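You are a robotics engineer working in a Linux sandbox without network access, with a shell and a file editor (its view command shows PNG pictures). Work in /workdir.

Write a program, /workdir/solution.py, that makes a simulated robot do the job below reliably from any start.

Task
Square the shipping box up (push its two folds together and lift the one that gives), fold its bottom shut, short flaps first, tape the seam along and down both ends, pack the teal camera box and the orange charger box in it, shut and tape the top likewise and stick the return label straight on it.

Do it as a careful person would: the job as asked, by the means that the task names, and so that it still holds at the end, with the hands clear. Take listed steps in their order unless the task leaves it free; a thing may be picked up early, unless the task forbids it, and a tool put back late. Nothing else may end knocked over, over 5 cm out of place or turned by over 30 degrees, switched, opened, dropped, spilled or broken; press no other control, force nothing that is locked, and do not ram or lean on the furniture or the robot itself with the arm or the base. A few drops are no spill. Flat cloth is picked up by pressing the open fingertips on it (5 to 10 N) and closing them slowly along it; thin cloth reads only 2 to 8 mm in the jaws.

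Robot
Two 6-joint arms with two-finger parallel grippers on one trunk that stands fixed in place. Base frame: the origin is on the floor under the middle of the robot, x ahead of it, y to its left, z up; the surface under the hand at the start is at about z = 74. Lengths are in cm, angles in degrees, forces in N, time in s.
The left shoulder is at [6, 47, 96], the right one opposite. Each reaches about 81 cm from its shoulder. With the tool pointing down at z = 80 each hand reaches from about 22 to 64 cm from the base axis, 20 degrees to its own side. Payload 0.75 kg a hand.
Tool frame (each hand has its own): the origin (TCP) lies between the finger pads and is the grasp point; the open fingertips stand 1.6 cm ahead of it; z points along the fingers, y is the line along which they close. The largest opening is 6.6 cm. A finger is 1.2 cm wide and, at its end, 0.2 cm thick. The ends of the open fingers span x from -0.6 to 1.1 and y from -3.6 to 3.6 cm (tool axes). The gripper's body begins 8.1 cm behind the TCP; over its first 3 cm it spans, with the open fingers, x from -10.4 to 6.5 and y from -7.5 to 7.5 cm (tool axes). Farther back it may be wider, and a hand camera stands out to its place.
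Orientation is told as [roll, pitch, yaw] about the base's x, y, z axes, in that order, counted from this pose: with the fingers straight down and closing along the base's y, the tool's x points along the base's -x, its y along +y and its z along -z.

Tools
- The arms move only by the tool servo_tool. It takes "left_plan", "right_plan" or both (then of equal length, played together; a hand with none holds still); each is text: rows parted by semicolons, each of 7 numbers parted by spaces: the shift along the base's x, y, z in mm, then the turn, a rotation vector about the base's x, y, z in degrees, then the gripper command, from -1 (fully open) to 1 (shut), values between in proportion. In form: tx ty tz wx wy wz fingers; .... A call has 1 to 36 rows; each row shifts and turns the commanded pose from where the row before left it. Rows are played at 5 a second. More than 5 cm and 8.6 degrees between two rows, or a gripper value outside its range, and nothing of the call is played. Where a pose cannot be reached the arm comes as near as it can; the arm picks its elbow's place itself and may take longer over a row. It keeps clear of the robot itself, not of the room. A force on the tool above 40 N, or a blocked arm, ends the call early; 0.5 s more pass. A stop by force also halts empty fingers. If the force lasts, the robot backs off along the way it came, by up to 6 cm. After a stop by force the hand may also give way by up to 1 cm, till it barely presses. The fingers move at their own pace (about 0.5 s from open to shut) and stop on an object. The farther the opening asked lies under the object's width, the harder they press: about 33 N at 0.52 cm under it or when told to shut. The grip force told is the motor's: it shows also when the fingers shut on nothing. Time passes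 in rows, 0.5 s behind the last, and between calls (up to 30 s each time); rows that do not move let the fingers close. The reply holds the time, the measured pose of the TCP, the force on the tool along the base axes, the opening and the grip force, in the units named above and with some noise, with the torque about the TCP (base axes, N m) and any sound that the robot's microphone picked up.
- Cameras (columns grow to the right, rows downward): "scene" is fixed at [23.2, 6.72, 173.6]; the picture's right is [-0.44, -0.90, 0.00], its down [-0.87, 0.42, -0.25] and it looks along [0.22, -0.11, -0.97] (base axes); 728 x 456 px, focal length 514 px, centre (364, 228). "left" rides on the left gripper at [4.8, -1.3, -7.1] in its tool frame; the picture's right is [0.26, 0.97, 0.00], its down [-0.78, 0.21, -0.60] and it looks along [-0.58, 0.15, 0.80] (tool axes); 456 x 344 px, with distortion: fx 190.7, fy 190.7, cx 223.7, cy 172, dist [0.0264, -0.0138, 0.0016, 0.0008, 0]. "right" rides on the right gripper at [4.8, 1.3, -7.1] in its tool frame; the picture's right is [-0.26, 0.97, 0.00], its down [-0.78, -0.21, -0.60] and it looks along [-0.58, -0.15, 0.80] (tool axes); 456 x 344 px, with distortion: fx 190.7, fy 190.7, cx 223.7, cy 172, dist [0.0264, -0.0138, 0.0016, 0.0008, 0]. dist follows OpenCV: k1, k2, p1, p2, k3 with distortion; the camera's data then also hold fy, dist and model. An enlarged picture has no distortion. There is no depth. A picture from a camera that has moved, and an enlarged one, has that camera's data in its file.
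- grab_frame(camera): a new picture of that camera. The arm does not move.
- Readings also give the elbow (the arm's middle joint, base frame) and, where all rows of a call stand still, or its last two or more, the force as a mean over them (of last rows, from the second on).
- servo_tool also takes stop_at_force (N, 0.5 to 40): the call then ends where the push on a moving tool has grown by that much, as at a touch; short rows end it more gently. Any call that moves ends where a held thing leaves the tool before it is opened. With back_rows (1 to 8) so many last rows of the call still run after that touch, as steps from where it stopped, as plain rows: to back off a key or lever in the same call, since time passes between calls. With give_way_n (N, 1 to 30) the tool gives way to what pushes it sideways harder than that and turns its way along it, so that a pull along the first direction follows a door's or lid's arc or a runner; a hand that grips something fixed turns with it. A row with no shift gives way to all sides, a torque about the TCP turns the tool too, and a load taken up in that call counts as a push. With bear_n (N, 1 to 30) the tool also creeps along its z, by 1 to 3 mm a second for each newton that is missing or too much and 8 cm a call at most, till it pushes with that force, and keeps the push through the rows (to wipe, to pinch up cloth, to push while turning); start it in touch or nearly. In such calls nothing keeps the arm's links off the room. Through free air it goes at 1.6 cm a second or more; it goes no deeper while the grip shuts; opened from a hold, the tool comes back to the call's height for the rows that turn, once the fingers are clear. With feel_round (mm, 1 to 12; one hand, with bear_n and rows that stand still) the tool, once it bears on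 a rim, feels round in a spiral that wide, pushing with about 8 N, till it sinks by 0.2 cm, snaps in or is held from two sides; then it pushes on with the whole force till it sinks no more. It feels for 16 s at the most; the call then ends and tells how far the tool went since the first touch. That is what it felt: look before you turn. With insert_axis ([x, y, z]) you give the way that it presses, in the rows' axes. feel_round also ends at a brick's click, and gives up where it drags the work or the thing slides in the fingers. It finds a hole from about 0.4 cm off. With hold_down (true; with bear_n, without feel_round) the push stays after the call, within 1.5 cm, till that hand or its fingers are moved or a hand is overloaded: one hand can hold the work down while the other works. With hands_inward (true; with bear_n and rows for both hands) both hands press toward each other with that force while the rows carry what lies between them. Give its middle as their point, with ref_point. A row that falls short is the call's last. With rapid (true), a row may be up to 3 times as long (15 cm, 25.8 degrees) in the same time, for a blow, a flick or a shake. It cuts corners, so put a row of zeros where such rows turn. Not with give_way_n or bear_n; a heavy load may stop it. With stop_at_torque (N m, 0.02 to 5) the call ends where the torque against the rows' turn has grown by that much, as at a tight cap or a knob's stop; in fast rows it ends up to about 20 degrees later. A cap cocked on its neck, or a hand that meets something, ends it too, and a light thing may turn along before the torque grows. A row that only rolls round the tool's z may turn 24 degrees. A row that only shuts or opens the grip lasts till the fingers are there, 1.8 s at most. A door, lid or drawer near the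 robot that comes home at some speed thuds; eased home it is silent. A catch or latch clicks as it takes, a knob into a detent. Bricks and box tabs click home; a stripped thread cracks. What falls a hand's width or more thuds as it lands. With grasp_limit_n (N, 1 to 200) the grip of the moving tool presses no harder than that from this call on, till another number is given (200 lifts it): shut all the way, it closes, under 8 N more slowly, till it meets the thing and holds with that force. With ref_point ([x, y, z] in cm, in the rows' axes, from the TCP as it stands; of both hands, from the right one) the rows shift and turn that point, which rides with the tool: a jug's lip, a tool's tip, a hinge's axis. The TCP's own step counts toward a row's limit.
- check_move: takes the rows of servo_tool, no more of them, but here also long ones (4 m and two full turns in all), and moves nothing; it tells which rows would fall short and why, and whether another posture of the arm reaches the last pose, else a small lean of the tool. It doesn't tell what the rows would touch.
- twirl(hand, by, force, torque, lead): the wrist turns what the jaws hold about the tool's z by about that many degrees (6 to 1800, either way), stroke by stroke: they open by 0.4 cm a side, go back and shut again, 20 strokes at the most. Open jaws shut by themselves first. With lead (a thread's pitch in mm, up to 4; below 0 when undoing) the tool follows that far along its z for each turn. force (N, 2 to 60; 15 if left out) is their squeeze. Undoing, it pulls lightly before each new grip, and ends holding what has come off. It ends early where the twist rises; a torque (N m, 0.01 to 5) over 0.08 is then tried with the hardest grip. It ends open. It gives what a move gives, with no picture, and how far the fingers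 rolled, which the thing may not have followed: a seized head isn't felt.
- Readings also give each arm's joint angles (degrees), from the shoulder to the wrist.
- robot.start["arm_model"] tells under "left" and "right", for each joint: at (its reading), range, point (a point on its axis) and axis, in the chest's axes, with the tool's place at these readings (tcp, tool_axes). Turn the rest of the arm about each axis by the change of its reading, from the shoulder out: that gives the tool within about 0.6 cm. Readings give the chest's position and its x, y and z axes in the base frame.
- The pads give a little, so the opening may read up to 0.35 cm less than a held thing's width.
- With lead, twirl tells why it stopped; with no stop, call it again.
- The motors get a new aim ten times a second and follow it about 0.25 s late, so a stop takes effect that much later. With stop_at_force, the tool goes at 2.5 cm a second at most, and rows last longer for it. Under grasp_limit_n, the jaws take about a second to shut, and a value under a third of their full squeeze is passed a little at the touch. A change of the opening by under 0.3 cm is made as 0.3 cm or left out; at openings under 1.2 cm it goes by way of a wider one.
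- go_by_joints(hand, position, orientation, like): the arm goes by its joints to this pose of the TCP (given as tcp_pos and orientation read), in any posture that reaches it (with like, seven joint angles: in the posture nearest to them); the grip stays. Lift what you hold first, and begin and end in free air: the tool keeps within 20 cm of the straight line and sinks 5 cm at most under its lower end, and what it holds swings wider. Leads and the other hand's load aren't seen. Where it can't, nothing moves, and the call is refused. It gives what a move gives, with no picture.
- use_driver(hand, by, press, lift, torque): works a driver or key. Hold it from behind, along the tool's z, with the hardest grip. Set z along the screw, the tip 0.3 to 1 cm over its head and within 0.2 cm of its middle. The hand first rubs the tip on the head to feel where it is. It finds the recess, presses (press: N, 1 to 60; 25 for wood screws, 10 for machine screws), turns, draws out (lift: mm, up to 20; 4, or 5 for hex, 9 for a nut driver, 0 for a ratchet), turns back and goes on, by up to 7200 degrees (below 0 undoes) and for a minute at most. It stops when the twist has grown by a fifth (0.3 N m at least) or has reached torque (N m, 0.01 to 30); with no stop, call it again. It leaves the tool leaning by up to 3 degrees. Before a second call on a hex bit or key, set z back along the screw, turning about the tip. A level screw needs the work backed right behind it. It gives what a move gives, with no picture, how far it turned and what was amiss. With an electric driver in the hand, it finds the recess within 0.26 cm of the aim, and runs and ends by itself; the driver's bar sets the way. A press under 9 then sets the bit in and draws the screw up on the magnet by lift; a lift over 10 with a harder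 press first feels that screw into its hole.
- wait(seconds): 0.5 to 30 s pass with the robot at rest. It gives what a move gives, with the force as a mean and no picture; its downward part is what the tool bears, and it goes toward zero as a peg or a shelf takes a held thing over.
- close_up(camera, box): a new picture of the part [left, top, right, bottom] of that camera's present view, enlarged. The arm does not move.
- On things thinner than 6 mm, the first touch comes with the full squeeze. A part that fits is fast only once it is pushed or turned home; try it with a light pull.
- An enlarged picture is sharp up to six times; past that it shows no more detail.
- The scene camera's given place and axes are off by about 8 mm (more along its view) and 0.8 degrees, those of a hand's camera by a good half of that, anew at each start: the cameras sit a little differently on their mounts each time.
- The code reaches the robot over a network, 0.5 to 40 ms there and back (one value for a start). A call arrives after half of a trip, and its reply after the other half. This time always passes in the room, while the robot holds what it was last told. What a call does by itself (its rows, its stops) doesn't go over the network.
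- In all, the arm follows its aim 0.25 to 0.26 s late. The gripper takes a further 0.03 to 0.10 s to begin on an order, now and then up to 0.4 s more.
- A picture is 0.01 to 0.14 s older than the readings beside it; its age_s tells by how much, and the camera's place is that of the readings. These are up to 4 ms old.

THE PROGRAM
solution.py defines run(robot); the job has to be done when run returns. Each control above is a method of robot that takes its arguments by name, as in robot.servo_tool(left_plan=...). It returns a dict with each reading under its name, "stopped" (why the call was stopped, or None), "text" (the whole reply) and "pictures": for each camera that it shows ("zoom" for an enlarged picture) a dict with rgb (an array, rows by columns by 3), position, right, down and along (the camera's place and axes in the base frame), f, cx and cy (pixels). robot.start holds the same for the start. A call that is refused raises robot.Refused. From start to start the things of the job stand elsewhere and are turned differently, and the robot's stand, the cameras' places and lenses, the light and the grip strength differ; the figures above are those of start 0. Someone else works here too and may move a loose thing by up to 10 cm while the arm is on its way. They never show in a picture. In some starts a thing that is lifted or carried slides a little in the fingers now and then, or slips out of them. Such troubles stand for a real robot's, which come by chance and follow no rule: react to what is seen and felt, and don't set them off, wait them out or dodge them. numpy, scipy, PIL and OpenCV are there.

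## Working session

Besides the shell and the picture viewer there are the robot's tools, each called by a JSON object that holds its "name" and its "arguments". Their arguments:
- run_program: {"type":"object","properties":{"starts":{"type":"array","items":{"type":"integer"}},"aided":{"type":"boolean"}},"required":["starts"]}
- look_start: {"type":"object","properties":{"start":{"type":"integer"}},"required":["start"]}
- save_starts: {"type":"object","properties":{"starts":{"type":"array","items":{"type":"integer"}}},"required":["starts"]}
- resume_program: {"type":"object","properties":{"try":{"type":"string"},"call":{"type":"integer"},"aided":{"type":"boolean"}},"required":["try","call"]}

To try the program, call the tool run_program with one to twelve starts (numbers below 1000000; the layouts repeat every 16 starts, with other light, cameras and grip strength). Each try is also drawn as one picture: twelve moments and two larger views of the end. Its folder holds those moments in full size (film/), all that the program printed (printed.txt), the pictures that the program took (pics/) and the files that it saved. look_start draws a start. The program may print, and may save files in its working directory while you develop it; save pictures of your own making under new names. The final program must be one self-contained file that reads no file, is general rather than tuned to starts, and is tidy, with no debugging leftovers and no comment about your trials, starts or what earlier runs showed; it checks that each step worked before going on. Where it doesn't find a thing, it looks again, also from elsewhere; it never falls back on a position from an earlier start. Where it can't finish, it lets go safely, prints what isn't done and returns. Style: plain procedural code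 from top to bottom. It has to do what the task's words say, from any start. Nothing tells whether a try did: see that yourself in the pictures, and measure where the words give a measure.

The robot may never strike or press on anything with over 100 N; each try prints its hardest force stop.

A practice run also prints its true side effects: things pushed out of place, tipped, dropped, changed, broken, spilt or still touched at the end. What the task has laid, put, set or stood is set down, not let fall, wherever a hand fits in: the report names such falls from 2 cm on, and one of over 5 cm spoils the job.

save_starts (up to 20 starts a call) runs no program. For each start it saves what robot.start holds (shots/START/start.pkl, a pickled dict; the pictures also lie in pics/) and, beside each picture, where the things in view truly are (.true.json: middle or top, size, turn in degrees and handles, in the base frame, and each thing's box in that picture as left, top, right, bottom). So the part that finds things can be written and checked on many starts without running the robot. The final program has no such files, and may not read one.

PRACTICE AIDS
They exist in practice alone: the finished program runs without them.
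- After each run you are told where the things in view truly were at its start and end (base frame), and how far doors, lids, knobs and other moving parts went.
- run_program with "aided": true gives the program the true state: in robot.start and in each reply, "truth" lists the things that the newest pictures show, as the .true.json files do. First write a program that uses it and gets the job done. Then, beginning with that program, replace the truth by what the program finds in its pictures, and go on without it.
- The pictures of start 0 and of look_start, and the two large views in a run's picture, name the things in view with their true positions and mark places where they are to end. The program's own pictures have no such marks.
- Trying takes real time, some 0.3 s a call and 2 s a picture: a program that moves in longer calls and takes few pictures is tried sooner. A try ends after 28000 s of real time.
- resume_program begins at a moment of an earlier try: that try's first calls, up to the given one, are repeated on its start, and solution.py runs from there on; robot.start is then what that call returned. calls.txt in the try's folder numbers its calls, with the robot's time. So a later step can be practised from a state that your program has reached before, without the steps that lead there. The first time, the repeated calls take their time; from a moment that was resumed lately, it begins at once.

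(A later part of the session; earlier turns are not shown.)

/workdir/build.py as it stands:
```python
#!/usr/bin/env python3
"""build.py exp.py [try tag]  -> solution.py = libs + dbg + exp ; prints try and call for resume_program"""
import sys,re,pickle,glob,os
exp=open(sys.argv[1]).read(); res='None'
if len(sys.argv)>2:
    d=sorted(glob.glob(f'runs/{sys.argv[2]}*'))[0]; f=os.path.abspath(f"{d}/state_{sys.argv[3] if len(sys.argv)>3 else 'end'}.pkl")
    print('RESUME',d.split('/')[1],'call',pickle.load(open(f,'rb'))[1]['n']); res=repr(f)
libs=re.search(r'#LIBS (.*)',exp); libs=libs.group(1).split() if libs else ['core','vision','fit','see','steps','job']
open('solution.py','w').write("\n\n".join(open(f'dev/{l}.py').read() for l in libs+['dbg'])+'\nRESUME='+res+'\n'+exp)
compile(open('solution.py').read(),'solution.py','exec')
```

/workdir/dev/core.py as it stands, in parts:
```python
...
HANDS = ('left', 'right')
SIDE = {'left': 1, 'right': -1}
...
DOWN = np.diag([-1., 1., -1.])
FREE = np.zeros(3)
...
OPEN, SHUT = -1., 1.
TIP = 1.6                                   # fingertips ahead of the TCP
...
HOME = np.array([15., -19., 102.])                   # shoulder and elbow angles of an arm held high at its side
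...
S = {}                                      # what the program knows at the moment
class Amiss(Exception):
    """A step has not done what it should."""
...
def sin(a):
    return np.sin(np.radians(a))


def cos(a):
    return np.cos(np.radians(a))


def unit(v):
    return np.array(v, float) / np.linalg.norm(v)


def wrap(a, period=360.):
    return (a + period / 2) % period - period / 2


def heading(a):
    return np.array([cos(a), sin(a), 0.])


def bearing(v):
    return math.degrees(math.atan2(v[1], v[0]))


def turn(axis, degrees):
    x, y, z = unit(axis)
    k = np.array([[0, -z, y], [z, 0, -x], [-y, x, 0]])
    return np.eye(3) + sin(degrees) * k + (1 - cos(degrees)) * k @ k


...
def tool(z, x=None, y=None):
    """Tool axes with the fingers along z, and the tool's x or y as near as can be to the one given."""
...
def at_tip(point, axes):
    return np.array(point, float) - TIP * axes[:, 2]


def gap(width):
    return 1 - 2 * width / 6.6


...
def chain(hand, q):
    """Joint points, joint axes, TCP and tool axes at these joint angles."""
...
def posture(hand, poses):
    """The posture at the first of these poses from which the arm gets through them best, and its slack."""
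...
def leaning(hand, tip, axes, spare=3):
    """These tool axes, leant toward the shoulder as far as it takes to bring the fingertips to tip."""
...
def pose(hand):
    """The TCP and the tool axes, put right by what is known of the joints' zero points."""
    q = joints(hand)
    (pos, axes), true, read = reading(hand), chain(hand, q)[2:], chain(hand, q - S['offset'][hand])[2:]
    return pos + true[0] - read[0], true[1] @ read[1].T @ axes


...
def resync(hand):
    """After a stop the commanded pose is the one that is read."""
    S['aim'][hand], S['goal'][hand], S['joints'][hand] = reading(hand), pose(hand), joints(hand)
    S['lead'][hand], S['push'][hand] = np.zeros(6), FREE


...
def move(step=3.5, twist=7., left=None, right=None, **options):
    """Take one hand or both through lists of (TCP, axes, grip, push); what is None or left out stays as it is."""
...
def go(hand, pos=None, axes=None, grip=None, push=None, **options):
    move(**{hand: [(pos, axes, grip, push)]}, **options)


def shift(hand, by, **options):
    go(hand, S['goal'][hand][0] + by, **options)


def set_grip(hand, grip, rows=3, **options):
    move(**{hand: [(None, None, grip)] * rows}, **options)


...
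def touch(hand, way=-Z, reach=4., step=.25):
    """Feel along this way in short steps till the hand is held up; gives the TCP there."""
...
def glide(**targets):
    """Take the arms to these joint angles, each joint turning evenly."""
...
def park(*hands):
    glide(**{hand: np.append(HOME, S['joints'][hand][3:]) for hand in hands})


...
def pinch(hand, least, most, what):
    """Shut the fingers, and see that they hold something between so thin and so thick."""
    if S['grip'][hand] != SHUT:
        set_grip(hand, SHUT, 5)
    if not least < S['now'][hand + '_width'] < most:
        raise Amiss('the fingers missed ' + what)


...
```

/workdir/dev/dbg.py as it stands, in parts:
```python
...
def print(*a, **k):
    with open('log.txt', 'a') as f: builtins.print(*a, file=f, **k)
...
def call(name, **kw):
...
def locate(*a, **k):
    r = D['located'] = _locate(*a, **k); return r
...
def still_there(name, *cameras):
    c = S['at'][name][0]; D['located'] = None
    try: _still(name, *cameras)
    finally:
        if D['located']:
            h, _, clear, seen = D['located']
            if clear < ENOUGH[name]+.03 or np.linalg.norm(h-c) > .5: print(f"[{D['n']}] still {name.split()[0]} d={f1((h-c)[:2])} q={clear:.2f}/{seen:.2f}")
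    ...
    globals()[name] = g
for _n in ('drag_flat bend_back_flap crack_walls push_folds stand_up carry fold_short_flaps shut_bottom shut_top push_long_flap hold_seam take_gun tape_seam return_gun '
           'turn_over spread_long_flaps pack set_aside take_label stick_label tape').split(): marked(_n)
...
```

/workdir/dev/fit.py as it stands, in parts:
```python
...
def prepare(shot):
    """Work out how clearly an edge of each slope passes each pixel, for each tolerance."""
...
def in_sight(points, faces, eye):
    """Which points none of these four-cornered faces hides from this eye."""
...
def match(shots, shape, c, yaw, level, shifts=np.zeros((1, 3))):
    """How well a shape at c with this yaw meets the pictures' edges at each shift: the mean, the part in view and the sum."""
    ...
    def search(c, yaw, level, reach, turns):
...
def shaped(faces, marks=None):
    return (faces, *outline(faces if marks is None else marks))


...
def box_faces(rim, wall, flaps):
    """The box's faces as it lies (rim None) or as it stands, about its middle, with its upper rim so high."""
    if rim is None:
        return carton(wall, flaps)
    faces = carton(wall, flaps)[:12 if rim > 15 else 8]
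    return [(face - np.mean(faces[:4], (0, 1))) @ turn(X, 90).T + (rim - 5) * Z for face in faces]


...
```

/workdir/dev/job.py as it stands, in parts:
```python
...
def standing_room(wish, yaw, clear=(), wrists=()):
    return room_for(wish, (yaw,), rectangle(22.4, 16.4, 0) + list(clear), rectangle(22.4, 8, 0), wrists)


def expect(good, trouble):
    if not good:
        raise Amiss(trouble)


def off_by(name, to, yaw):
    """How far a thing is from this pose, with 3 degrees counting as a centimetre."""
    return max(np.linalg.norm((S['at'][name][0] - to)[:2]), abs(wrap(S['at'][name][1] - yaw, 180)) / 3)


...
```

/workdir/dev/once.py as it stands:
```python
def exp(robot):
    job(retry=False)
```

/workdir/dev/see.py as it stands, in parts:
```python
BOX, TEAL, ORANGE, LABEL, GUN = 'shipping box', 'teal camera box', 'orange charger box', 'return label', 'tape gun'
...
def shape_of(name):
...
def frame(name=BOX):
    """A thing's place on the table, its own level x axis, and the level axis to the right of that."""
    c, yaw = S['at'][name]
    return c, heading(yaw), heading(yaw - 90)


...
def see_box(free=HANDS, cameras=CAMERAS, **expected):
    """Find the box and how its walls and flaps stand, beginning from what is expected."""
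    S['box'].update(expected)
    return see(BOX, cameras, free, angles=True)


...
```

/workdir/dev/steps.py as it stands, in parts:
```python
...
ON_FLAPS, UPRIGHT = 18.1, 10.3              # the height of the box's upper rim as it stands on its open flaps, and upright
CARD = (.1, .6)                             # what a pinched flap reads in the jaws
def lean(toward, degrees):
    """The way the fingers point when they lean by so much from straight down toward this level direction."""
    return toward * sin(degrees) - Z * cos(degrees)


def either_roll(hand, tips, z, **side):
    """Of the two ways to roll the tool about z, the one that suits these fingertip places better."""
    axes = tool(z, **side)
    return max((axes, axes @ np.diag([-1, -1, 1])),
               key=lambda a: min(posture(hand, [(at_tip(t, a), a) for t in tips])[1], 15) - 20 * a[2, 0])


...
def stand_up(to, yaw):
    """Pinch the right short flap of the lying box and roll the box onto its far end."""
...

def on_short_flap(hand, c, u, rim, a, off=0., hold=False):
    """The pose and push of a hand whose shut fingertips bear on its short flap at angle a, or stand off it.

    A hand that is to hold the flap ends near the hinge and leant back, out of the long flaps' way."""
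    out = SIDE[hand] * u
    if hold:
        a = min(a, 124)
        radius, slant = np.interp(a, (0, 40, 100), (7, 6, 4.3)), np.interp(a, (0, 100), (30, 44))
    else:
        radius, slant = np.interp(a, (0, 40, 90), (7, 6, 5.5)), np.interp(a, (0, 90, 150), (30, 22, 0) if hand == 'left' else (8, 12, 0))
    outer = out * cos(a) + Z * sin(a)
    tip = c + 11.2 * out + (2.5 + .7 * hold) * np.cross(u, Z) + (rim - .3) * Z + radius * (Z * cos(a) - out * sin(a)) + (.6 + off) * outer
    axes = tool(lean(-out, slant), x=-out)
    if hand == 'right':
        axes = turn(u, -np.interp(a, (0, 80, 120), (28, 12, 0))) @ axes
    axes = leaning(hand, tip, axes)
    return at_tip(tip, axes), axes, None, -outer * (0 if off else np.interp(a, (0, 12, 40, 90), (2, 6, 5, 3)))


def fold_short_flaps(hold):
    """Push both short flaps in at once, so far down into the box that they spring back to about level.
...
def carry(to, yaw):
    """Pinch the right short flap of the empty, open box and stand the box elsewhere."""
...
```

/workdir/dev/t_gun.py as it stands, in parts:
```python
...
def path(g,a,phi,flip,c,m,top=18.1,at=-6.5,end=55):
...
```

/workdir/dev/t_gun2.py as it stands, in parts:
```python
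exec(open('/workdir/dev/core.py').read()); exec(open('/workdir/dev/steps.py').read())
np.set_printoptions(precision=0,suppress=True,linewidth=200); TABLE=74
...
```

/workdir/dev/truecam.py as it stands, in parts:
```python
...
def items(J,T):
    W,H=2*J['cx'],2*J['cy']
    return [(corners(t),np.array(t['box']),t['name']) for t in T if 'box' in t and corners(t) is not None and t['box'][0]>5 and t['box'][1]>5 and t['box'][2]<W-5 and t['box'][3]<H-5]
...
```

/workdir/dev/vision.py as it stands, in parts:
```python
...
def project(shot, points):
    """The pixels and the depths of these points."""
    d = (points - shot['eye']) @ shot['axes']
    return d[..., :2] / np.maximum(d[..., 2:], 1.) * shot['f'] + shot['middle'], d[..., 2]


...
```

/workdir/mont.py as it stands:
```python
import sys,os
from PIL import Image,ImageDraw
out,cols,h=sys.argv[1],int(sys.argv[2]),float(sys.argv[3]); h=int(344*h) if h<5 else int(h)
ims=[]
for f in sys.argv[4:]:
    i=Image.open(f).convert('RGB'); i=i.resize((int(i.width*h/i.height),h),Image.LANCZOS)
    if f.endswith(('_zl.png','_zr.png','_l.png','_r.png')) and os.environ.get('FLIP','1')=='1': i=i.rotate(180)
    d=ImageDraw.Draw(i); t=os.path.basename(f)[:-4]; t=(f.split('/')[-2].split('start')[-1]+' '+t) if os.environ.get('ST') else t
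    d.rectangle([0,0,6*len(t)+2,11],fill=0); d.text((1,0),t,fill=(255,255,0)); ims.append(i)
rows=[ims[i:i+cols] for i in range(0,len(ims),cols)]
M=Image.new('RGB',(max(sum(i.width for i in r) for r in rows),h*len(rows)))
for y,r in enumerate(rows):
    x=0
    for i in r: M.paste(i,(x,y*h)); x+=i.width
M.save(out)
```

```bash
cd /workdir; ./t 109_start4 240 250 lr | cut -c1-250; ls runs/109_start4/ | grep -E 'p02(3|4|5)' | grep png; ls runs/109_start4/film
```

```text
240 swing:1088 |L p=38.0 47.8 113.2 e=-0.1 0.0 0.3 F=2 -1 -2 w=0.0 |R p=35.2 -29.6 114.1 e=-0.1 -0.3 0.2 F=4 -1 -0 w=4.03  ||38.1 -19.1 87.1 y-14 t90 bK=-79 wL=84
241 ready:1088 |L p=25.9 -5.0 103.7 e=-0.4 0.0 0.4 F=-4 17 -6 w=0.0 |R p=57.4 -13.2 104.1 e=-0.0 0.0 0.7 F=-18 -8 -6 w=4.03  
243 fold_short_flaps:1090 |L p=29.3 -5.6 100.6 e=0.1 0.0 0.4 F=-5 17 -5 w=0.0 |R p=54.5 -12.6 100.5 e=-0.1 -0.1 0.3 F=8 3 -0 w=0.0  ||38.1 -19.0 87.1 y-13 t90 bK=-79 wL=84
244 fold_short_flaps:1092 |L p=34.5 -6.1 99.0 e=1.1 0.6 0.0 F=-10 21 -6 w=0.0 |R p=50.0 -10.9 98.3 e=-0.9 0.5 -0.7 F=6 2 -3 w=0.0  ||37.2 -18.0 87.1 y24 t90 bK=-79 bL=2 bR=2 wL=55
245 fold_short_flaps:1092 |L p=36.2 -7.0 92.8 e=-0.1 0.3 -1.1 F=-4 10 -3 w=0.0 |R p=48.3 -10.7 94.0 e=0.0 -0.3 -0.0 F=-15 -11 -4 w=0.0  ||34.9 -17.4 87.1 y22 t90 bK=-79 bR=2 wL=55
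246 fold_short_flaps:1092 |L p=34.0 -6.9 89.0 e=-0.6 -0.2 0.0 F=-11 21 -2 w=0.0 |R p=50.8 -10.9 91.4 e=0.6 -0.3 2.4 F=5 3 16 w=0.0  ||34.7 -17.1 87.2 y21 t90 bK=-79 bR=-3 wL=57
247 fold_short_flaps:1094  ||34.7 -17.0 87.2 y20 t90 bK=-79 bR=-3 wL=58
248 fold_short_flaps:1095 |L p=34.4 -6.9 104.6 e=-0.1 -0.2 -0.1 F=7 -16 2 w=0.0 |R p=50.0 -11.2 104.6 e=0.1 -0.1 -0.2 F=4 3 -4 w=0.0  ||34.3 -17.0 87.1 y20 t90 bK=-79 tK=2 wL=58
249 peer:859 |L p=36.5 46.0 111.9 e=-0.1 0.3 0.3 F=7 -2 5 w=0.0  
250 peer:859 |L p=34.9 26.0 117.1 e=-0.2 0.2 0.2 F=4 -0 3 w=0.0  
p0234_zs.png
p0235_zl.png
p0236_zr.png
p0242_zs.png
p0254_zs.png
p0255_zl.png
p0256_zr.png
p0258_zs.png
p0259_zl.png
00_0s.png
01_26s.png
02_63s.png
03_102s.png
04_130s.png
05_155s.png
06_200s.png
07_237s.png
08_297s.png
09_365s.png
10_461s.png
11_574s.png
```

```bash
cd /workdir; python3 mont.py pics/m.png 2 0.9 runs/109_start4/p0234_zs.png runs/109_start4/p0242_zs.png runs/109_start4/film/10_461s.png runs/109_start4/p0254_zs.png
```

```text
(no output)
```

View /workdir/pics/m.png

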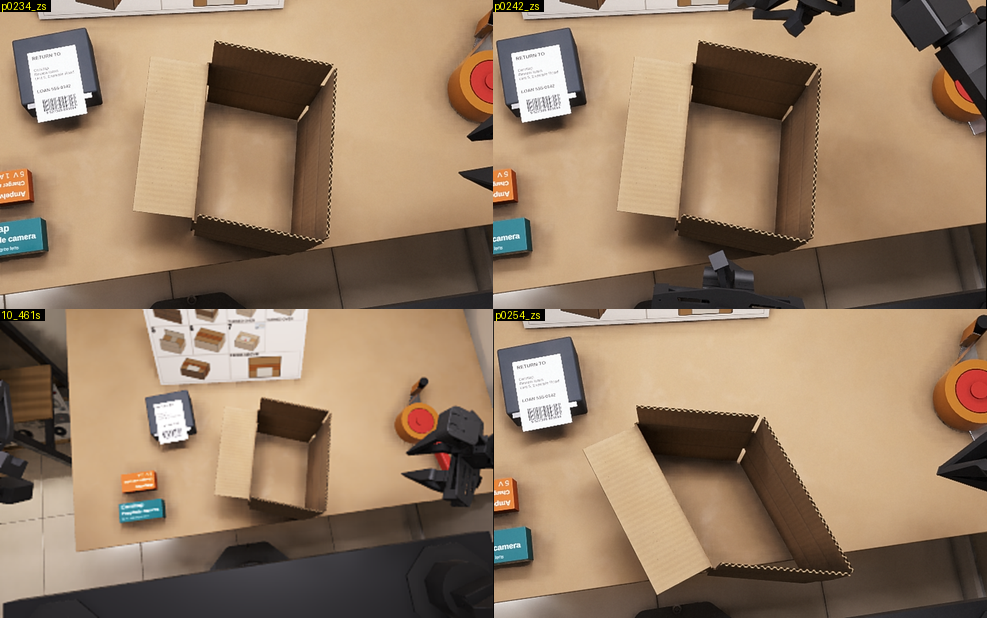

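```bash
cd /workdir; cat dev/sub.py; python3 dev/sub.py core <<'E'
def by_joints(hand, q):
    """Send the arm to these joint angles; tells whether it went."""
    like = q - S['offset'][hand]
    pos, axes = chain(hand, like)[2:]
    try:
        call('go_by_joints', hand=hand, position=pos.tolist(), like=np.insert(like, 2, 0).tolist(),
             orientation=Rotation.from_matrix(axes @ DOWN).as_euler('xyz', degrees=True).tolist())
    except S['robot'].Refused:
        return False
    resync(hand)
    S['aim'][hand] = pos, axes
    return True


def swing(hand, q):
    """At the high place, turn the wrist to these angles; a flip is made by the joints, with the wrist nearly straight."""
    twist, bend, roll = S['joints'][hand][3:]
    if bend * q[4] < 0 or abs(twist - q[3]) > 100:
        zero = S['offset'][hand][4]
        glide(**{hand: np.append(HOME, (twist, zero + math.copysign(15, bend), roll))})
        any(by_joints(hand, np.append(HOME, (q[3], zero + math.copysign(bent, q[4]), q[5]))) for bent in (12, 6, 20))
    glide(**{hand: np.append(HOME, q[3:])})


def trim(*hands):
    """Let the hands come to rest in free air, and take what they are off their goals for a drift of the commanded pose."""
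    call('wait', seconds=.5)
    for hand in hands:
        (pos, axes), goal, aim = pose(hand), S['goal'][hand], S['aim'][hand]
        S['aim'][hand] = aim[0] + pos - goal[0], axes @ goal[1].T @ aim[1]


def ready(**ways):
    """By way of the high place at their sides, bring hands to the first of these poses, in the posture that suits the rest."""
    postures = {hand: posture(hand, way)[0] for hand, way in ways.items()}
    if any(q is None for q in postures.values()):
        raise Amiss('it is out of reach')
    park(*ways)
    for hand, q in postures.items():
        swing(hand, q)
    glide(**postures)
    trim(*ways)
E
python3 dev/sub.py steps <<'E'
def push_folds():
    """Push the box's two folds together, the right one rising on the fingers' edges, on past square so that it stays."""
    c, u, v = frame()
    fold, knee, first = c + 11.2 * u, c - 11 * u + .35 * Z, max(S['box']['wall'] - 4, 6)
    slid = lambda a: -6 * u * (cos(first) - cos(min(a, 90)))
    steep = either_roll('left', [fold, fold + slid(90)], lean(-u, 28), x=v)

    def shove(a):
        return min(a / 4, 7) * unit((22 + 16 * cos(a)) * u - 16 * sin(a) * Z)

    def shoving(a, side):
        axes = tool(lean(u, np.interp(a, (10, 45, 90, 132), (20, 2, -12, -8))), x=side * u)
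        along = u * cos(a) - Z * sin(a)
        corner = knee + slid(a) - 16 * along - .45 * (u * sin(a) + Z * cos(a))
        tip = corner + 2.2 * (axes[:, 2] if a < 98 else along) - (.85 + .25 * side) * side * axes[:, 0]
        tip[2] = max(tip[2], S['table'] + .4)
        return at_tip(tip, axes), axes

    def stopping(a):
        axes = turn(v, -np.interp(a, (50, 106), (0, 21))) @ steep
        return at_tip(down + slid(a), axes), axes, None, -(shove(a) @ u) * u - Z
    side = max((1, -1), key=lambda side: posture('right', [shoving(a, side) for a in range(12, 133, 20)])[1])
    start, axes = shoving(first, side)
    start = start - 3 * u
    ready(right=[(start + 12 * Z, axes)] + [shoving(a, side) for a in range(12, 133, 20)],
          left=[(at_tip(fold + 4 * u + 16 * Z, steep), steep), (at_tip(fold, steep), steep)])
    still_there(BOX)
    move(left=[(at_tip(fold + 1.5 * u + 8 * Z, steep), steep, SHUT), (at_tip(fold + 1.5 * u + 1.2 * Z, steep),)],
         right=[(start + 5 * Z, None, OPEN), (start + .3 * Z,)], step=2)
    down = touch('left') + TIP * steep[:, 2] + .1 * Z - 1.5 * u
    for part in ((first, 12, 20), (30, 40, 50), (60, 70, 80), (90, 98, 106)):
        angles = [max(a, first) for a in part]
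        move(right=[(*shoving(a, side), None, shove(a)) for a in angles], left=[stopping(a) for a in angles], step=1.)
    S['at'][BOX], S['box']['wall'] = (c + slid(90), bearing(u)), 84
    move(right=[(None, None, None, 3 * u - 6 * Z)], left=[(None, None, None, FREE)])
    move(left=[(S['goal']['left'][0] + 3 * u + 7 * Z,), (S['goal']['left'][0] + 18 * u + 14 * Z,)])
    move(right=[(*shoving(a, side), None, 2 * u - 4 * Z) for a in (115, 124, 132)], step=1.)
    call('wait', seconds=25)
    move(right=[(*shoving(a, side), None, FREE) for a in range(120, 60, -10)], step=1.5)
    shift('right', 8 * Z - 4 * u)


def crease_short_flaps(to, yaw):
    """Pinch both short flaps, pull the box square in its place, and bend them in so far that they keep it square."""
    (c, u, _), rim, flaps = frame(), S['box']['rim'], S['box']['flaps']
    first, skew, spin = dict(zip(HANDS, flaps[1::2])), S['box']['wall'] - 90, wrap(yaw - bearing(u))

    def holding(hand, part, a, back=0., up=0.):
        along = turn(Z, spin * part) @ u
        across = turn(Z, skew * (1 - part)) @ np.cross(along, Z)
        m = turn(across, SIDE[hand] * a)
        axes = tool(lean(-SIDE[hand] * across, 45 if hand == 'left' else 33), x=Z)
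        hinge = c + (to - c) * part + SIDE[hand] * 11.2 * along + 2.5 * across + (rim + up) * Z
        return hinge + m @ (6 * Z - back * axes[:, 2]), m @ axes
    ways = {hand: [holding(hand, 0, a, 7), holding(hand, 0, a)] + [holding(hand, *place, 0, up) for *place, up in
                                                                   ((0, a, .4), (1, a, .4), (1, a, 0), *((1, k, 0) for k in (10, 20, 33)))]
            for hand, a in first.items()}
    ready(**ways)
    still_there(BOX)
    move(**{hand: [(None, None, OPEN), way[1]] for hand, way in ways.items()}, step=2)
    move(**{hand: [(None, None, SHUT)] * 4 for hand in HANDS})
    for hand in HANDS:
        pinch(hand, *CARD, 'a short flap')
    move(**{hand: way[2:5] for hand, way in ways.items()}, step=.7, twist=3)
    S['at'][BOX] = to, yaw
    for k in (5, 6, 7):
        move(**{hand: [(*way[k], None, -3 * SIDE[hand] * heading(yaw))] for hand, way in ways.items()}, step=.4, twist=3)
    call('wait', seconds=3)
    S['box'].update(wall=90, flaps=(flaps[0], 18, flaps[2], 18))
    move(**{hand: [(*holding(hand, 1, 18), None, FREE), *[(None, None, gap(4))] * 3, holding(hand, 1, 18, 7)] for hand in HANDS}, step=1.5, twist=4)
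E
python3 - <<'E'
import re
s=open('/workdir/dev/steps.py').read()
# move crease_short_flaps before on_short_flap
m=re.search(r'\n\ndef crease_short_flaps.*?(?=\n\n\ndef |\Z)',s,re.S); t=m.group(0); s=s.replace(t,'').rstrip('\n')+'\n'
s=s.replace('\n\n\ndef on_short_flap','\n'+t.rstrip('\n')+'\n\n\ndef on_short_flap')
open('/workdir/dev/steps.py','w').write(s)
s=open('/workdir/dev/dbg.py').read().replace("stand_up carry fold_short_flaps","stand_up carry crease_short_flaps fold_short_flaps")
open('/workdir/dev/dbg.py','w').write(s)
E
python3 dev/sub.py job <<'E'
def stand_box():
    if not S['box']['rim']:
        stand_up(*standing_room((39, -6), 90))
        see_box()
    to, yaw = standing_room((42, -6), 160)
    if off_by(BOX, to, yaw) > 4:
        carry(to, yaw)
        see_box()
    expect(off_by(BOX, to, yaw) < 5, 'the box does not stand in its place')


def fold_bottom_short_flaps():
    if max(S['box']['flaps'][1::2]) < 12:
        crease_short_flaps(*standing_room((42, -6), 160))
        see_box()
    if min(S['box']['flaps'][1::2]) < 86:
        fold_short_flaps(False)
        see_box()
    expect(min(S['box']['flaps'][1::2]) >= 86, 'a short flap has sprung up')
E
grep -n "^def " dev/steps.py | tr '\n' ' '; python3 build.py dev/once.py; python3 dry.py 0 3 4 8 9
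```

```text
import re,sys
def sub(path,new):
    s=open(path).read()
    for f in re.findall(r'^def .*?(?=^def |\Z)',new,re.S|re.M):
        name=re.match(r'def (\w+)',f).group(1)
        m=re.search(r'^def '+name+r'\(.*?(?=^def |^# ---|\Z)',s,re.S|re.M)
        s=s[:m.start()]+f.strip('\n')+'\n\n\n'+s[m.end():] if m else s.rstrip('\n')+'\n\n\n'+f.strip('\n')+'\n'
    open(path,'w').write(s.rstrip('\n')+'\n')
sub('/workdir/dev/'+sys.argv[1]+'.py',sys.stdin.read())
8:def lean(toward, degrees): 13:def either_roll(hand, tips, z, **side): 20:def drag_flat(to, yaw): 46:def bend_back_flap(): 66:def crack_walls(): 93:def push_folds(): 135:def stand_up(to, yaw): 157:def crease_short_flaps(to, yaw): 187:def on_short_flap(hand, c, u, rim, a, off=0., hold=False): 206:def fold_short_flaps(hold): 227:def on_long_flap(hand, c, u, rim, a, off=0.): 237:def push_long_flap(hand, rest): 248:def hold_seam(): 257:def shut_bottom(to, yaw): 270:def shut_top(): 281:def carry(to, yaw): 303:def spread_long_flaps(to, yaw, most=None): 315:def long_flaps(): 319:def pinching(hand, c, u, rim, style, a, back=0.): 326:def pinch_long_flaps(then, to, yaw): 351:def gun_axes(m, psi): 356:def take_gun(): 382:def tape_seam(): 453:def return_gun(way): 464:def turn_over(to): 485:def holding_item(name, place, along, tilt, up=0., cant=0.): 491:def move_item(name, tilts, lift, drop): 510:def set_aside(name, to, yaw): 515:def pack(name, slot, cant): 523:def holding_label(tip, along, tilt, roll): 531:def take_label(): 548:def stick_label(roll): 568:def pinning(c, u, v): == 0 t=1101  42.5 -3.0 96 | 39.0 -6.0 90 | 42.0 -6.0 160 | 42.0 -6.0 160 | 42.0 -11.0 174 | 38.0 -8.0 174 | 36.0 1.0 180 | 44.0 -11.5 174
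   drag_flat: L table 0.0; let_go: L table -0.8; crack_walls/bend_back_flap: R body 17.6; push_folds: R gun 0.3; push_folds: L table 0.5; crease_short_flaps: L other arm 1.2; crease_short_flaps: R other arm 0.9; fold_short_flaps: R other arm 2.0; turn_over: L label 0.7
== 3 t=1040  43.5 -3.0 96 | 39.0 -6.0 90 | 42.0 -6.0 160 | 42.0 -6.0 160 | 42.0 -11.0 174 | 40.0 -8.0 174 | 40.5 1.0 180 | 44.0 -11.5 174
   drag_flat: L table 0.3; push_folds: R gun 0.2; push_folds: L table 0.5; crease_short_flaps: L other arm 1.2; crease_short_flaps: R other arm 0.9; fold_short_flaps: R other arm 2.0
== 4 t=1067  43.5 -4.0 96 | 39.0 -6.0 90 | 42.0 -6.0 160 | 42.0 -6.0 160 | 42.0 -11.0 174 | 40.5 -8.0 174 | 41.0 0.0 180 | 44.0 -11.5 174
   drag_flat: L table -0.2; push_folds: R gun 0.3; push_folds: left LIMIT5 -35.4; push_folds: L table 0.5; see_box/see/peer: left LIMIT5 -32.1; crease_short_flaps: L other arm 1.2; crease_short_flaps: R other arm 0.9; fold_short_flaps: R other arm 2.0
== 8 t=1123  37.0 -6.5 108 | 38.0 -6.0 90 | 42.0 -6.0 160 | 42.0 -6.0 160 | 42.0 -11.0 174 | 38.0 -8.0 174 | 35.0 1.0 180 | 44.0 -11.5 174
   drag_flat: L table 0.3; let_go: L table -0.4; crack_walls/bend_back_flap: R body 16.7; crack_walls: R body 17.7; push_folds: left LIMIT5 -65.5; see_box/see/peer: left LIMIT5 -43.0; stand_up: right LIMIT3 -20.7; see_box/see/peer: right LIMIT3 -19.2; crease_short_flaps: L other arm 1.2; crease_short_flaps: R other arm 0.9; fold_short_flaps: R other arm 2.0; turn_over: L label 0.5
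== 9 t=1056  39.0 -9.5 96 | 39.0 -6.0 90 | 41.5 -6.0 160 | 41.5 -6.0 160 | 42.0 -11.0 174 | 37.5 -10.0 174 | 36.0 -0.5 180 | 42.0 -11.5 174
   drag_flat: L table -0.3; crack_walls/bend_back_flap: R body 15.3; crack_walls: R body 16.7; push_folds: R gun 0.3; push_folds: left LIMIT5 -33.0; push_folds: L table 0.6; see_box/see/peer: left LIMIT5 -30.9; stand_up/ready: R wall -67.6; stand_up/ready: right LIMIT2 -2.1; stand_up: right LIMIT2 -0.3; stand_up: right LIMIT5 -8.1; crease_short_flaps: L other arm 1.2; crease_short_flaps: R other arm 0.9; turn_over: L label 0.0; spread_long_flaps/pinch_long_flaps: L other arm 1.4; spread_long_flaps/pinch_long_flaps: R other arm 1.6; spread_long_flaps: right fast -37.2
```

```bash
cd /workdir; python3 dev/sub.py steps <<'E'
def push_folds():
    """Push the box's two folds together, the right one rising on the fingers' edges, on past square so that it stays."""
    c, u, v = frame()
    fold, knee, first = c + 11.2 * u, c - 11 * u + .35 * Z, max(S['box']['wall'] - 4, 6)
    slid = lambda a: -6 * u * (cos(first) - cos(min(a, 90)))
    shove = lambda a: min(a / 4, 7) * unit((22 + 16 * cos(a)) * u - 16 * sin(a) * Z)

    def shoving(a, side, off=0.):
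        axes = tool(lean(u, np.interp(a, (10, 45, 90, 132), (20, 2, -12, -8))), x=side * u)
        along = u * cos(a) - Z * sin(a)
        corner = knee + slid(a) - 16 * along - .45 * (u * sin(a) + Z * cos(a))
        tip = corner + 2.2 * (axes[:, 2] if a < 98 else along) - (.85 + .25 * side) * side * axes[:, 0]
        return at_tip(tip + max(S['table'] + .4 - tip[2], 0) * Z + off, axes), axes

    def stopping(a, side, off=0.):
        axes = tool(lean(unit(.15 * v - u), np.interp(a, (50, 106), (28, 49))), x=side * v)
        return at_tip(fold + slid(a) + off, axes), axes
    rights = {side: [shoving(first, side, 12 * Z - 3 * u)] + [shoving(a, side) for a in range(12, 133, 20)] for side in (-1, 1)}
    lefts = {side: [stopping(first, side, 16 * Z + 4 * u)] + [stopping(a, side) for a in (first, 60, 106)] for side in (-1, 1)}
    right, left = (max(ways, key=lambda side: min(posture(hand, ways[side])[1], 4)) for hand, ways in (('right', rights), ('left', lefts)))
    ready(right=rights[right], left=lefts[left])
    still_there(BOX)
    move(left=[(*stopping(first, left, 1.5 * u + 8 * Z), SHUT), stopping(first, left, 1.5 * u + 1.2 * Z)],
         right=[(*shoving(first, right, 5 * Z - 3 * u), OPEN), shoving(first, right, .3 * Z - 3 * u)], step=2)
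    low = (touch('left') - stopping(first, left)[0])[2] * Z
    for part in ((first, 12, 20), (30, 40, 50), (60, 70, 80), (90, 98, 106)):
        angles = [max(a, first) for a in part]
        move(right=[(*shoving(a, right), None, shove(a)) for a in angles],
             left=[(*stopping(a, left, low), None, -(shove(a) @ u) * u - Z) for a in angles], step=1.)
    S['at'][BOX], S['box']['wall'] = (c + slid(90), bearing(u)), 84
    move(right=[(None, None, None, 3 * u - 6 * Z)], left=[(None, None, None, FREE)])
    move(left=[stopping(106, left, 3 * u + 7 * Z), stopping(80, left, 18 * u + 14 * Z)])
    move(right=[(*shoving(a, right), None, 2 * u - 4 * Z) for a in (115, 124, 132)], step=1.)
    call('wait', seconds=25)
    move(right=[(*shoving(a, right), None, FREE) for a in range(120, 60, -10)], step=1.5)
    shift('right', 8 * Z - 4 * u)
E
python3 build.py dev/once.py; python3 dry.py 0 3 4 8 9 1 2 5 6 7 | grep -v ==
```

```text
   drag_flat: L table 0.0; let_go: L table -0.8; crack_walls/bend_back_flap: R body 17.6; push_folds: L label 0.5; push_folds: L table 0.3; crease_short_flaps: L other arm 1.2; crease_short_flaps: R other arm 0.9; fold_short_flaps: R other arm 2.0; turn_over: L label 0.7
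   drag_flat: L table 0.3; push_folds: L table 0.3; crease_short_flaps: L other arm 1.2; crease_short_flaps: R other arm 0.9; fold_short_flaps: R other arm 2.0
   drag_flat: L table -0.2; push_folds: L table 0.3; crease_short_flaps: L other arm 1.2; crease_short_flaps: R other arm 0.9; fold_short_flaps: R other arm 2.0
   drag_flat: L table 0.3; let_go: L table -0.4; crack_walls/bend_back_flap: R body 16.7; crack_walls: R body 17.7; stand_up: right LIMIT3 -20.7; see_box/see/peer: right LIMIT3 -19.2; crease_short_flaps: L other arm 1.2; crease_short_flaps: R other arm 0.9; fold_short_flaps: R other arm 2.0; turn_over: L label 0.5
   drag_flat: L table -0.3; crack_walls/bend_back_flap: R body 15.3; crack_walls: R body 16.7; push_folds: L label 0.7; push_folds: L table 0.4; stand_up/ready: R wall -67.6; stand_up/ready: right LIMIT2 -2.1; stand_up: right LIMIT2 -0.3; stand_up: right LIMIT5 -8.1; crease_short_flaps: L other arm 1.2; crease_short_flaps: R other arm 0.9; turn_over: L label 0.0; spread_long_flaps/pinch_long_flaps: L other arm 1.4; spread_long_flaps/pinch_long_flaps: R other arm 1.6; spread_long_flaps: right fast -37.2
   let_go: L table 0.1; let_go: L body 17.6; drag_flat: L table 0.0; push_folds: L table 0.4; stand_up: right LIMIT5 -0.7; crease_short_flaps: R other arm 0.9; crease_short_flaps: L other arm 1.3; fold_short_flaps: L other arm 1.7; fold_short_flaps: R other arm 1.8
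   set_aside/move_item: L label 0.7; drag_flat: L table -0.1; let_go: L table -0.1; crack_walls/bend_back_flap: R body 17.4; push_folds: L table 0.4; stand_up/ready/swing: right LIMIT5 -3.5; stand_up/ready: right LIMIT5 -3.5; stand_up: right LIMIT5 -7.2; crease_short_flaps: R other arm 0.9; crease_short_flaps: L other arm 1.2; fold_short_flaps: R other arm 2.0; turn_over: L label 0.0
   drag_flat: L table 0.0; push_folds: L table 0.3; crease_short_flaps: L other arm 1.2; crease_short_flaps: R other arm 0.9; fold_short_flaps: R other arm 2.0
   drag_flat: L table -0.1; let_go: L table -1.0; crack_walls/bend_back_flap: R body 17.6; push_folds: L table 0.3; crease_short_flaps: R other arm 0.9; crease_short_flaps: L other arm 1.2; fold_short_flaps: R other arm 2.0
   drag_flat: L table -0.1; let_go: L table -0.5; push_folds: L table 0.4; crease_short_flaps: L other arm 1.2; crease_short_flaps: R other arm 0.9; fold_short_flaps: R other arm 2.0
```

```bash
cd /workdir; python3 dev/sub.py steps <<'E'
def stand_up(to, yaw):
    """Pinch the right short flap of the lying box and roll the box onto its far end."""
    c, u, v = frame()
    spin, wall = wrap(yaw - bearing(u)), S['box']['wall']
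    hold, heel = c - 10.8 * u - 10.2 * v + 11 * (Z * sin(wall) - u * cos(wall)), c + 13.1 * v - 8 * u * cos(wall)

    def rolled(axes, a, up=0.):
        m = turn(Z, spin * a / 90) @ turn(u, a)
        return heel + (to - 8 * heading(yaw - 90) - heel) * a / 90 + up * Z + m @ (hold - heel), m @ axes

    def way(axes):
        return [(hold - 7 * axes[:, 2] + 6 * Z - 8 * u, axes), (hold - 6 * axes[:, 2], axes)] + [rolled(axes, a, 1.) for a in range(0, 91, 10)]
    axes = max((turn(v, 90 - wall) @ tool(lean(v, slant), x=roll * Z) for slant, roll in ((68, -1), (60, -1), (60, 1))),
               key=lambda axes: min(posture('right', way(axes))[1], 4))
    ready(right=way(axes))
    still_there(BOX)
    move(right=[(hold - 6 * axes[:, 2], None, OPEN), (hold,)], step=2)
    pinch('right', *CARD, 'the short flap')
    move(right=way(axes)[2:], step=1.5, twist=4)
    S['at'][BOX], S['box']['rim'] = (to, yaw), ON_FLAPS
    move(right=[rolled(axes, 90, -.2)], step=.4)
    set_grip('right', gap(4))
    pos, axes = S['goal']['right']
    go('right', pos + 6 * Z, leaning('right', pos + 6 * Z + TIP * axes[:, 2], axes))
E
python3 - <<'E'
s=open('/workdir/dev/steps.py').read()
s=s.replace("45 if hand == 'left' else 33","50 if hand == 'left' else 36").replace("+ 2.5 * across + (rim + up)","+ (2.7 + SIDE[hand] * .5) * across + (rim + up)").replace("(10, 20, 33)","(10, 20, 32)")
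open('/workdir/dev/steps.py','w').write(s)
E
python3 build.py dev/once.py; python3 dry.py 0 3 8 9 1 2 | grep -v == | sed 's/drag_flat: L table [-0-9.]*;//; s/let_go: L table [-0-9.]*;//; s/push_folds: L table [-0-9.]*;//'
```

```text
     crack_walls/bend_back_flap: R body 17.6; push_folds: L label 0.5;  fold_short_flaps: R other arm 2.0; turn_over: L label 0.7
     fold_short_flaps: R other arm 2.0
     crack_walls/bend_back_flap: R body 16.7; crack_walls: R body 17.7; stand_up: R body 16.7; fold_short_flaps: R other arm 2.0; turn_over: L label 0.5
    crack_walls/bend_back_flap: R body 15.3; crack_walls: R body 16.7; push_folds: L label 0.7;  stand_up: R body 13.7; turn_over: L label 0.0; spread_long_flaps/pinch_long_flaps: L other arm 1.4; spread_long_flaps/pinch_long_flaps: R other arm 1.6; spread_long_flaps: right fast -37.2
    let_go: L body 17.6;   fold_short_flaps: L other arm 1.7; fold_short_flaps: R other arm 1.8
   set_aside/move_item: L label 0.7;   crack_walls/bend_back_flap: R body 17.4;  stand_up: R body 17.8; fold_short_flaps: R other arm 2.0; turn_over: L label 0.0
```

```bash
cd /workdir; cat > dev/vt.py <<'E'
import sys,glob,json,pickle,time,os,re
for _f in ('core','vision','fit','see'): exec(open(f'/workdir/dev/{_f}.py').read())
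np.set_printoptions(precision=2,suppress=True,linewidth=200)
def load(f):
    f=f[:-4]; s,m=pickle.load(open(f+'.pkl','rb')); s['rgb']=cv2.imread(f+'.png')[...,::-1].copy(); s['meta']=m; s['file']=f; s['n']=int(os.path.basename(f)[1:].split('_')[0]); return s
def rundir(p): return sorted(glob.glob(f'/workdir/runs/{p}*'))[0]
def group(run,n,k=3):
    """the k shots up to call n; sets S as it was at the first"""
    fs=[f for f in sorted(glob.glob(rundir(run)+'/p*_z*.pkl')) if int(os.path.basename(f)[1:5])<=n][-k:]
    shots=[load(f) for f in fs]; S.update(pickle.loads(pickle.dumps(shots[0]['meta']['S']))); return shots
def looks(run):
    for l in open(rundir(run)+'/log.txt'):
        m=re.match(r'\[(\d+)\] (saw|MISS) (\w+) (\w+) ',l)
        if m: yield int(m.group(1)),m.group(3),len(m.group(4)),l.strip()
def draw(shot,items,name,mask=True):
    im=shot['rgb'][...,::-1].copy()
    if mask: prepare(shot); im[shot['covered']]=im[shot['covered']]//2+np.uint8([0,60,0])
    for shape,c,yaw,col in items:
        m=turn(Z,yaw); free=in_sight(shape[1],shape[0],(shot['eye']-c)@m)
        for p in project(shot,c+shape[1][free]@m.T)[0]: cv2.circle(im,(int(round(p[0])),int(round(p[1]))),1,col,-1)
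    cv2.imwrite(f'/tmp/{name}.png',im); return f'/tmp/{name}.png'
def montage(fs,cols,sc): os.system(f'cd /workdir; FLIP=0 python3 mont.py pics/m.png {cols} {sc} '+' '.join(fs))
def overlay(shots,name=BOX,sc=.65):
    montage([draw(s,[(shape_of(name),*S['at'][name],(0,0,255))],'o%d'%i) for i,s in enumerate(shots)],3,sc)
E
cat > dev/t_v1.py <<'E'
exec(open('/workdir/dev/vt.py').read())
shots=group('109_start4',220)
print(S['box'],S['at'][BOX])
c,yaw,clear,seen=locate(shots,shape_of(BOX),*S['at'][BOX],11.5,25); print(c,yaw,clear,seen)
box=S['box']
for k in (2,):
    for s in shots:
        out=[]
        for a in range(-111,105,9):
            faces=box_faces(**{**box,'flaps':(*box['flaps'][:k],a,*box['flaps'][k+1:])})
            out.append(sum(match([s],shaped(faces,faces[4+k:5+k]),c,yaw,l)[2][0] for l in (1,2)))
        print(s['camera'],np.round(out).astype(int))
print(list(range(-111,105,9)))
S['at'][BOX]=c,yaw
overlay(shots)
E
python3 dev/t_v1.py
```

```text
{'rim': 18.1, 'wall': np.float64(90.0), 'flaps': (0, 0, -81, 0)} (array([39.  , -6.  , 74.05]), 90)
[37.85 -6.39 74.05] 93.5056397488177 0.1773945248635427 0.9696470302063841
scene [27 28 30 33 37 36 31 26 24 24 24 24 22 17 49 13 18 29 29 27 22 24 25 25]
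left [ 8  9 12 22 18 10 10  9  9  8  8  8  8 11 11 13  9 10 11 11 10 10 14 16]
right [11 12 11 15 30 22 17 12 10 16 19 20  8 17 11  7 27  7 11 11 10 13 14 14]
[-111, -102, -93, -84, -75, -66, -57, -48, -39, -30, -21, -12, -3, 6, 15, 24, 33, 42, 51, 60, 69, 78, 87, 96]
```

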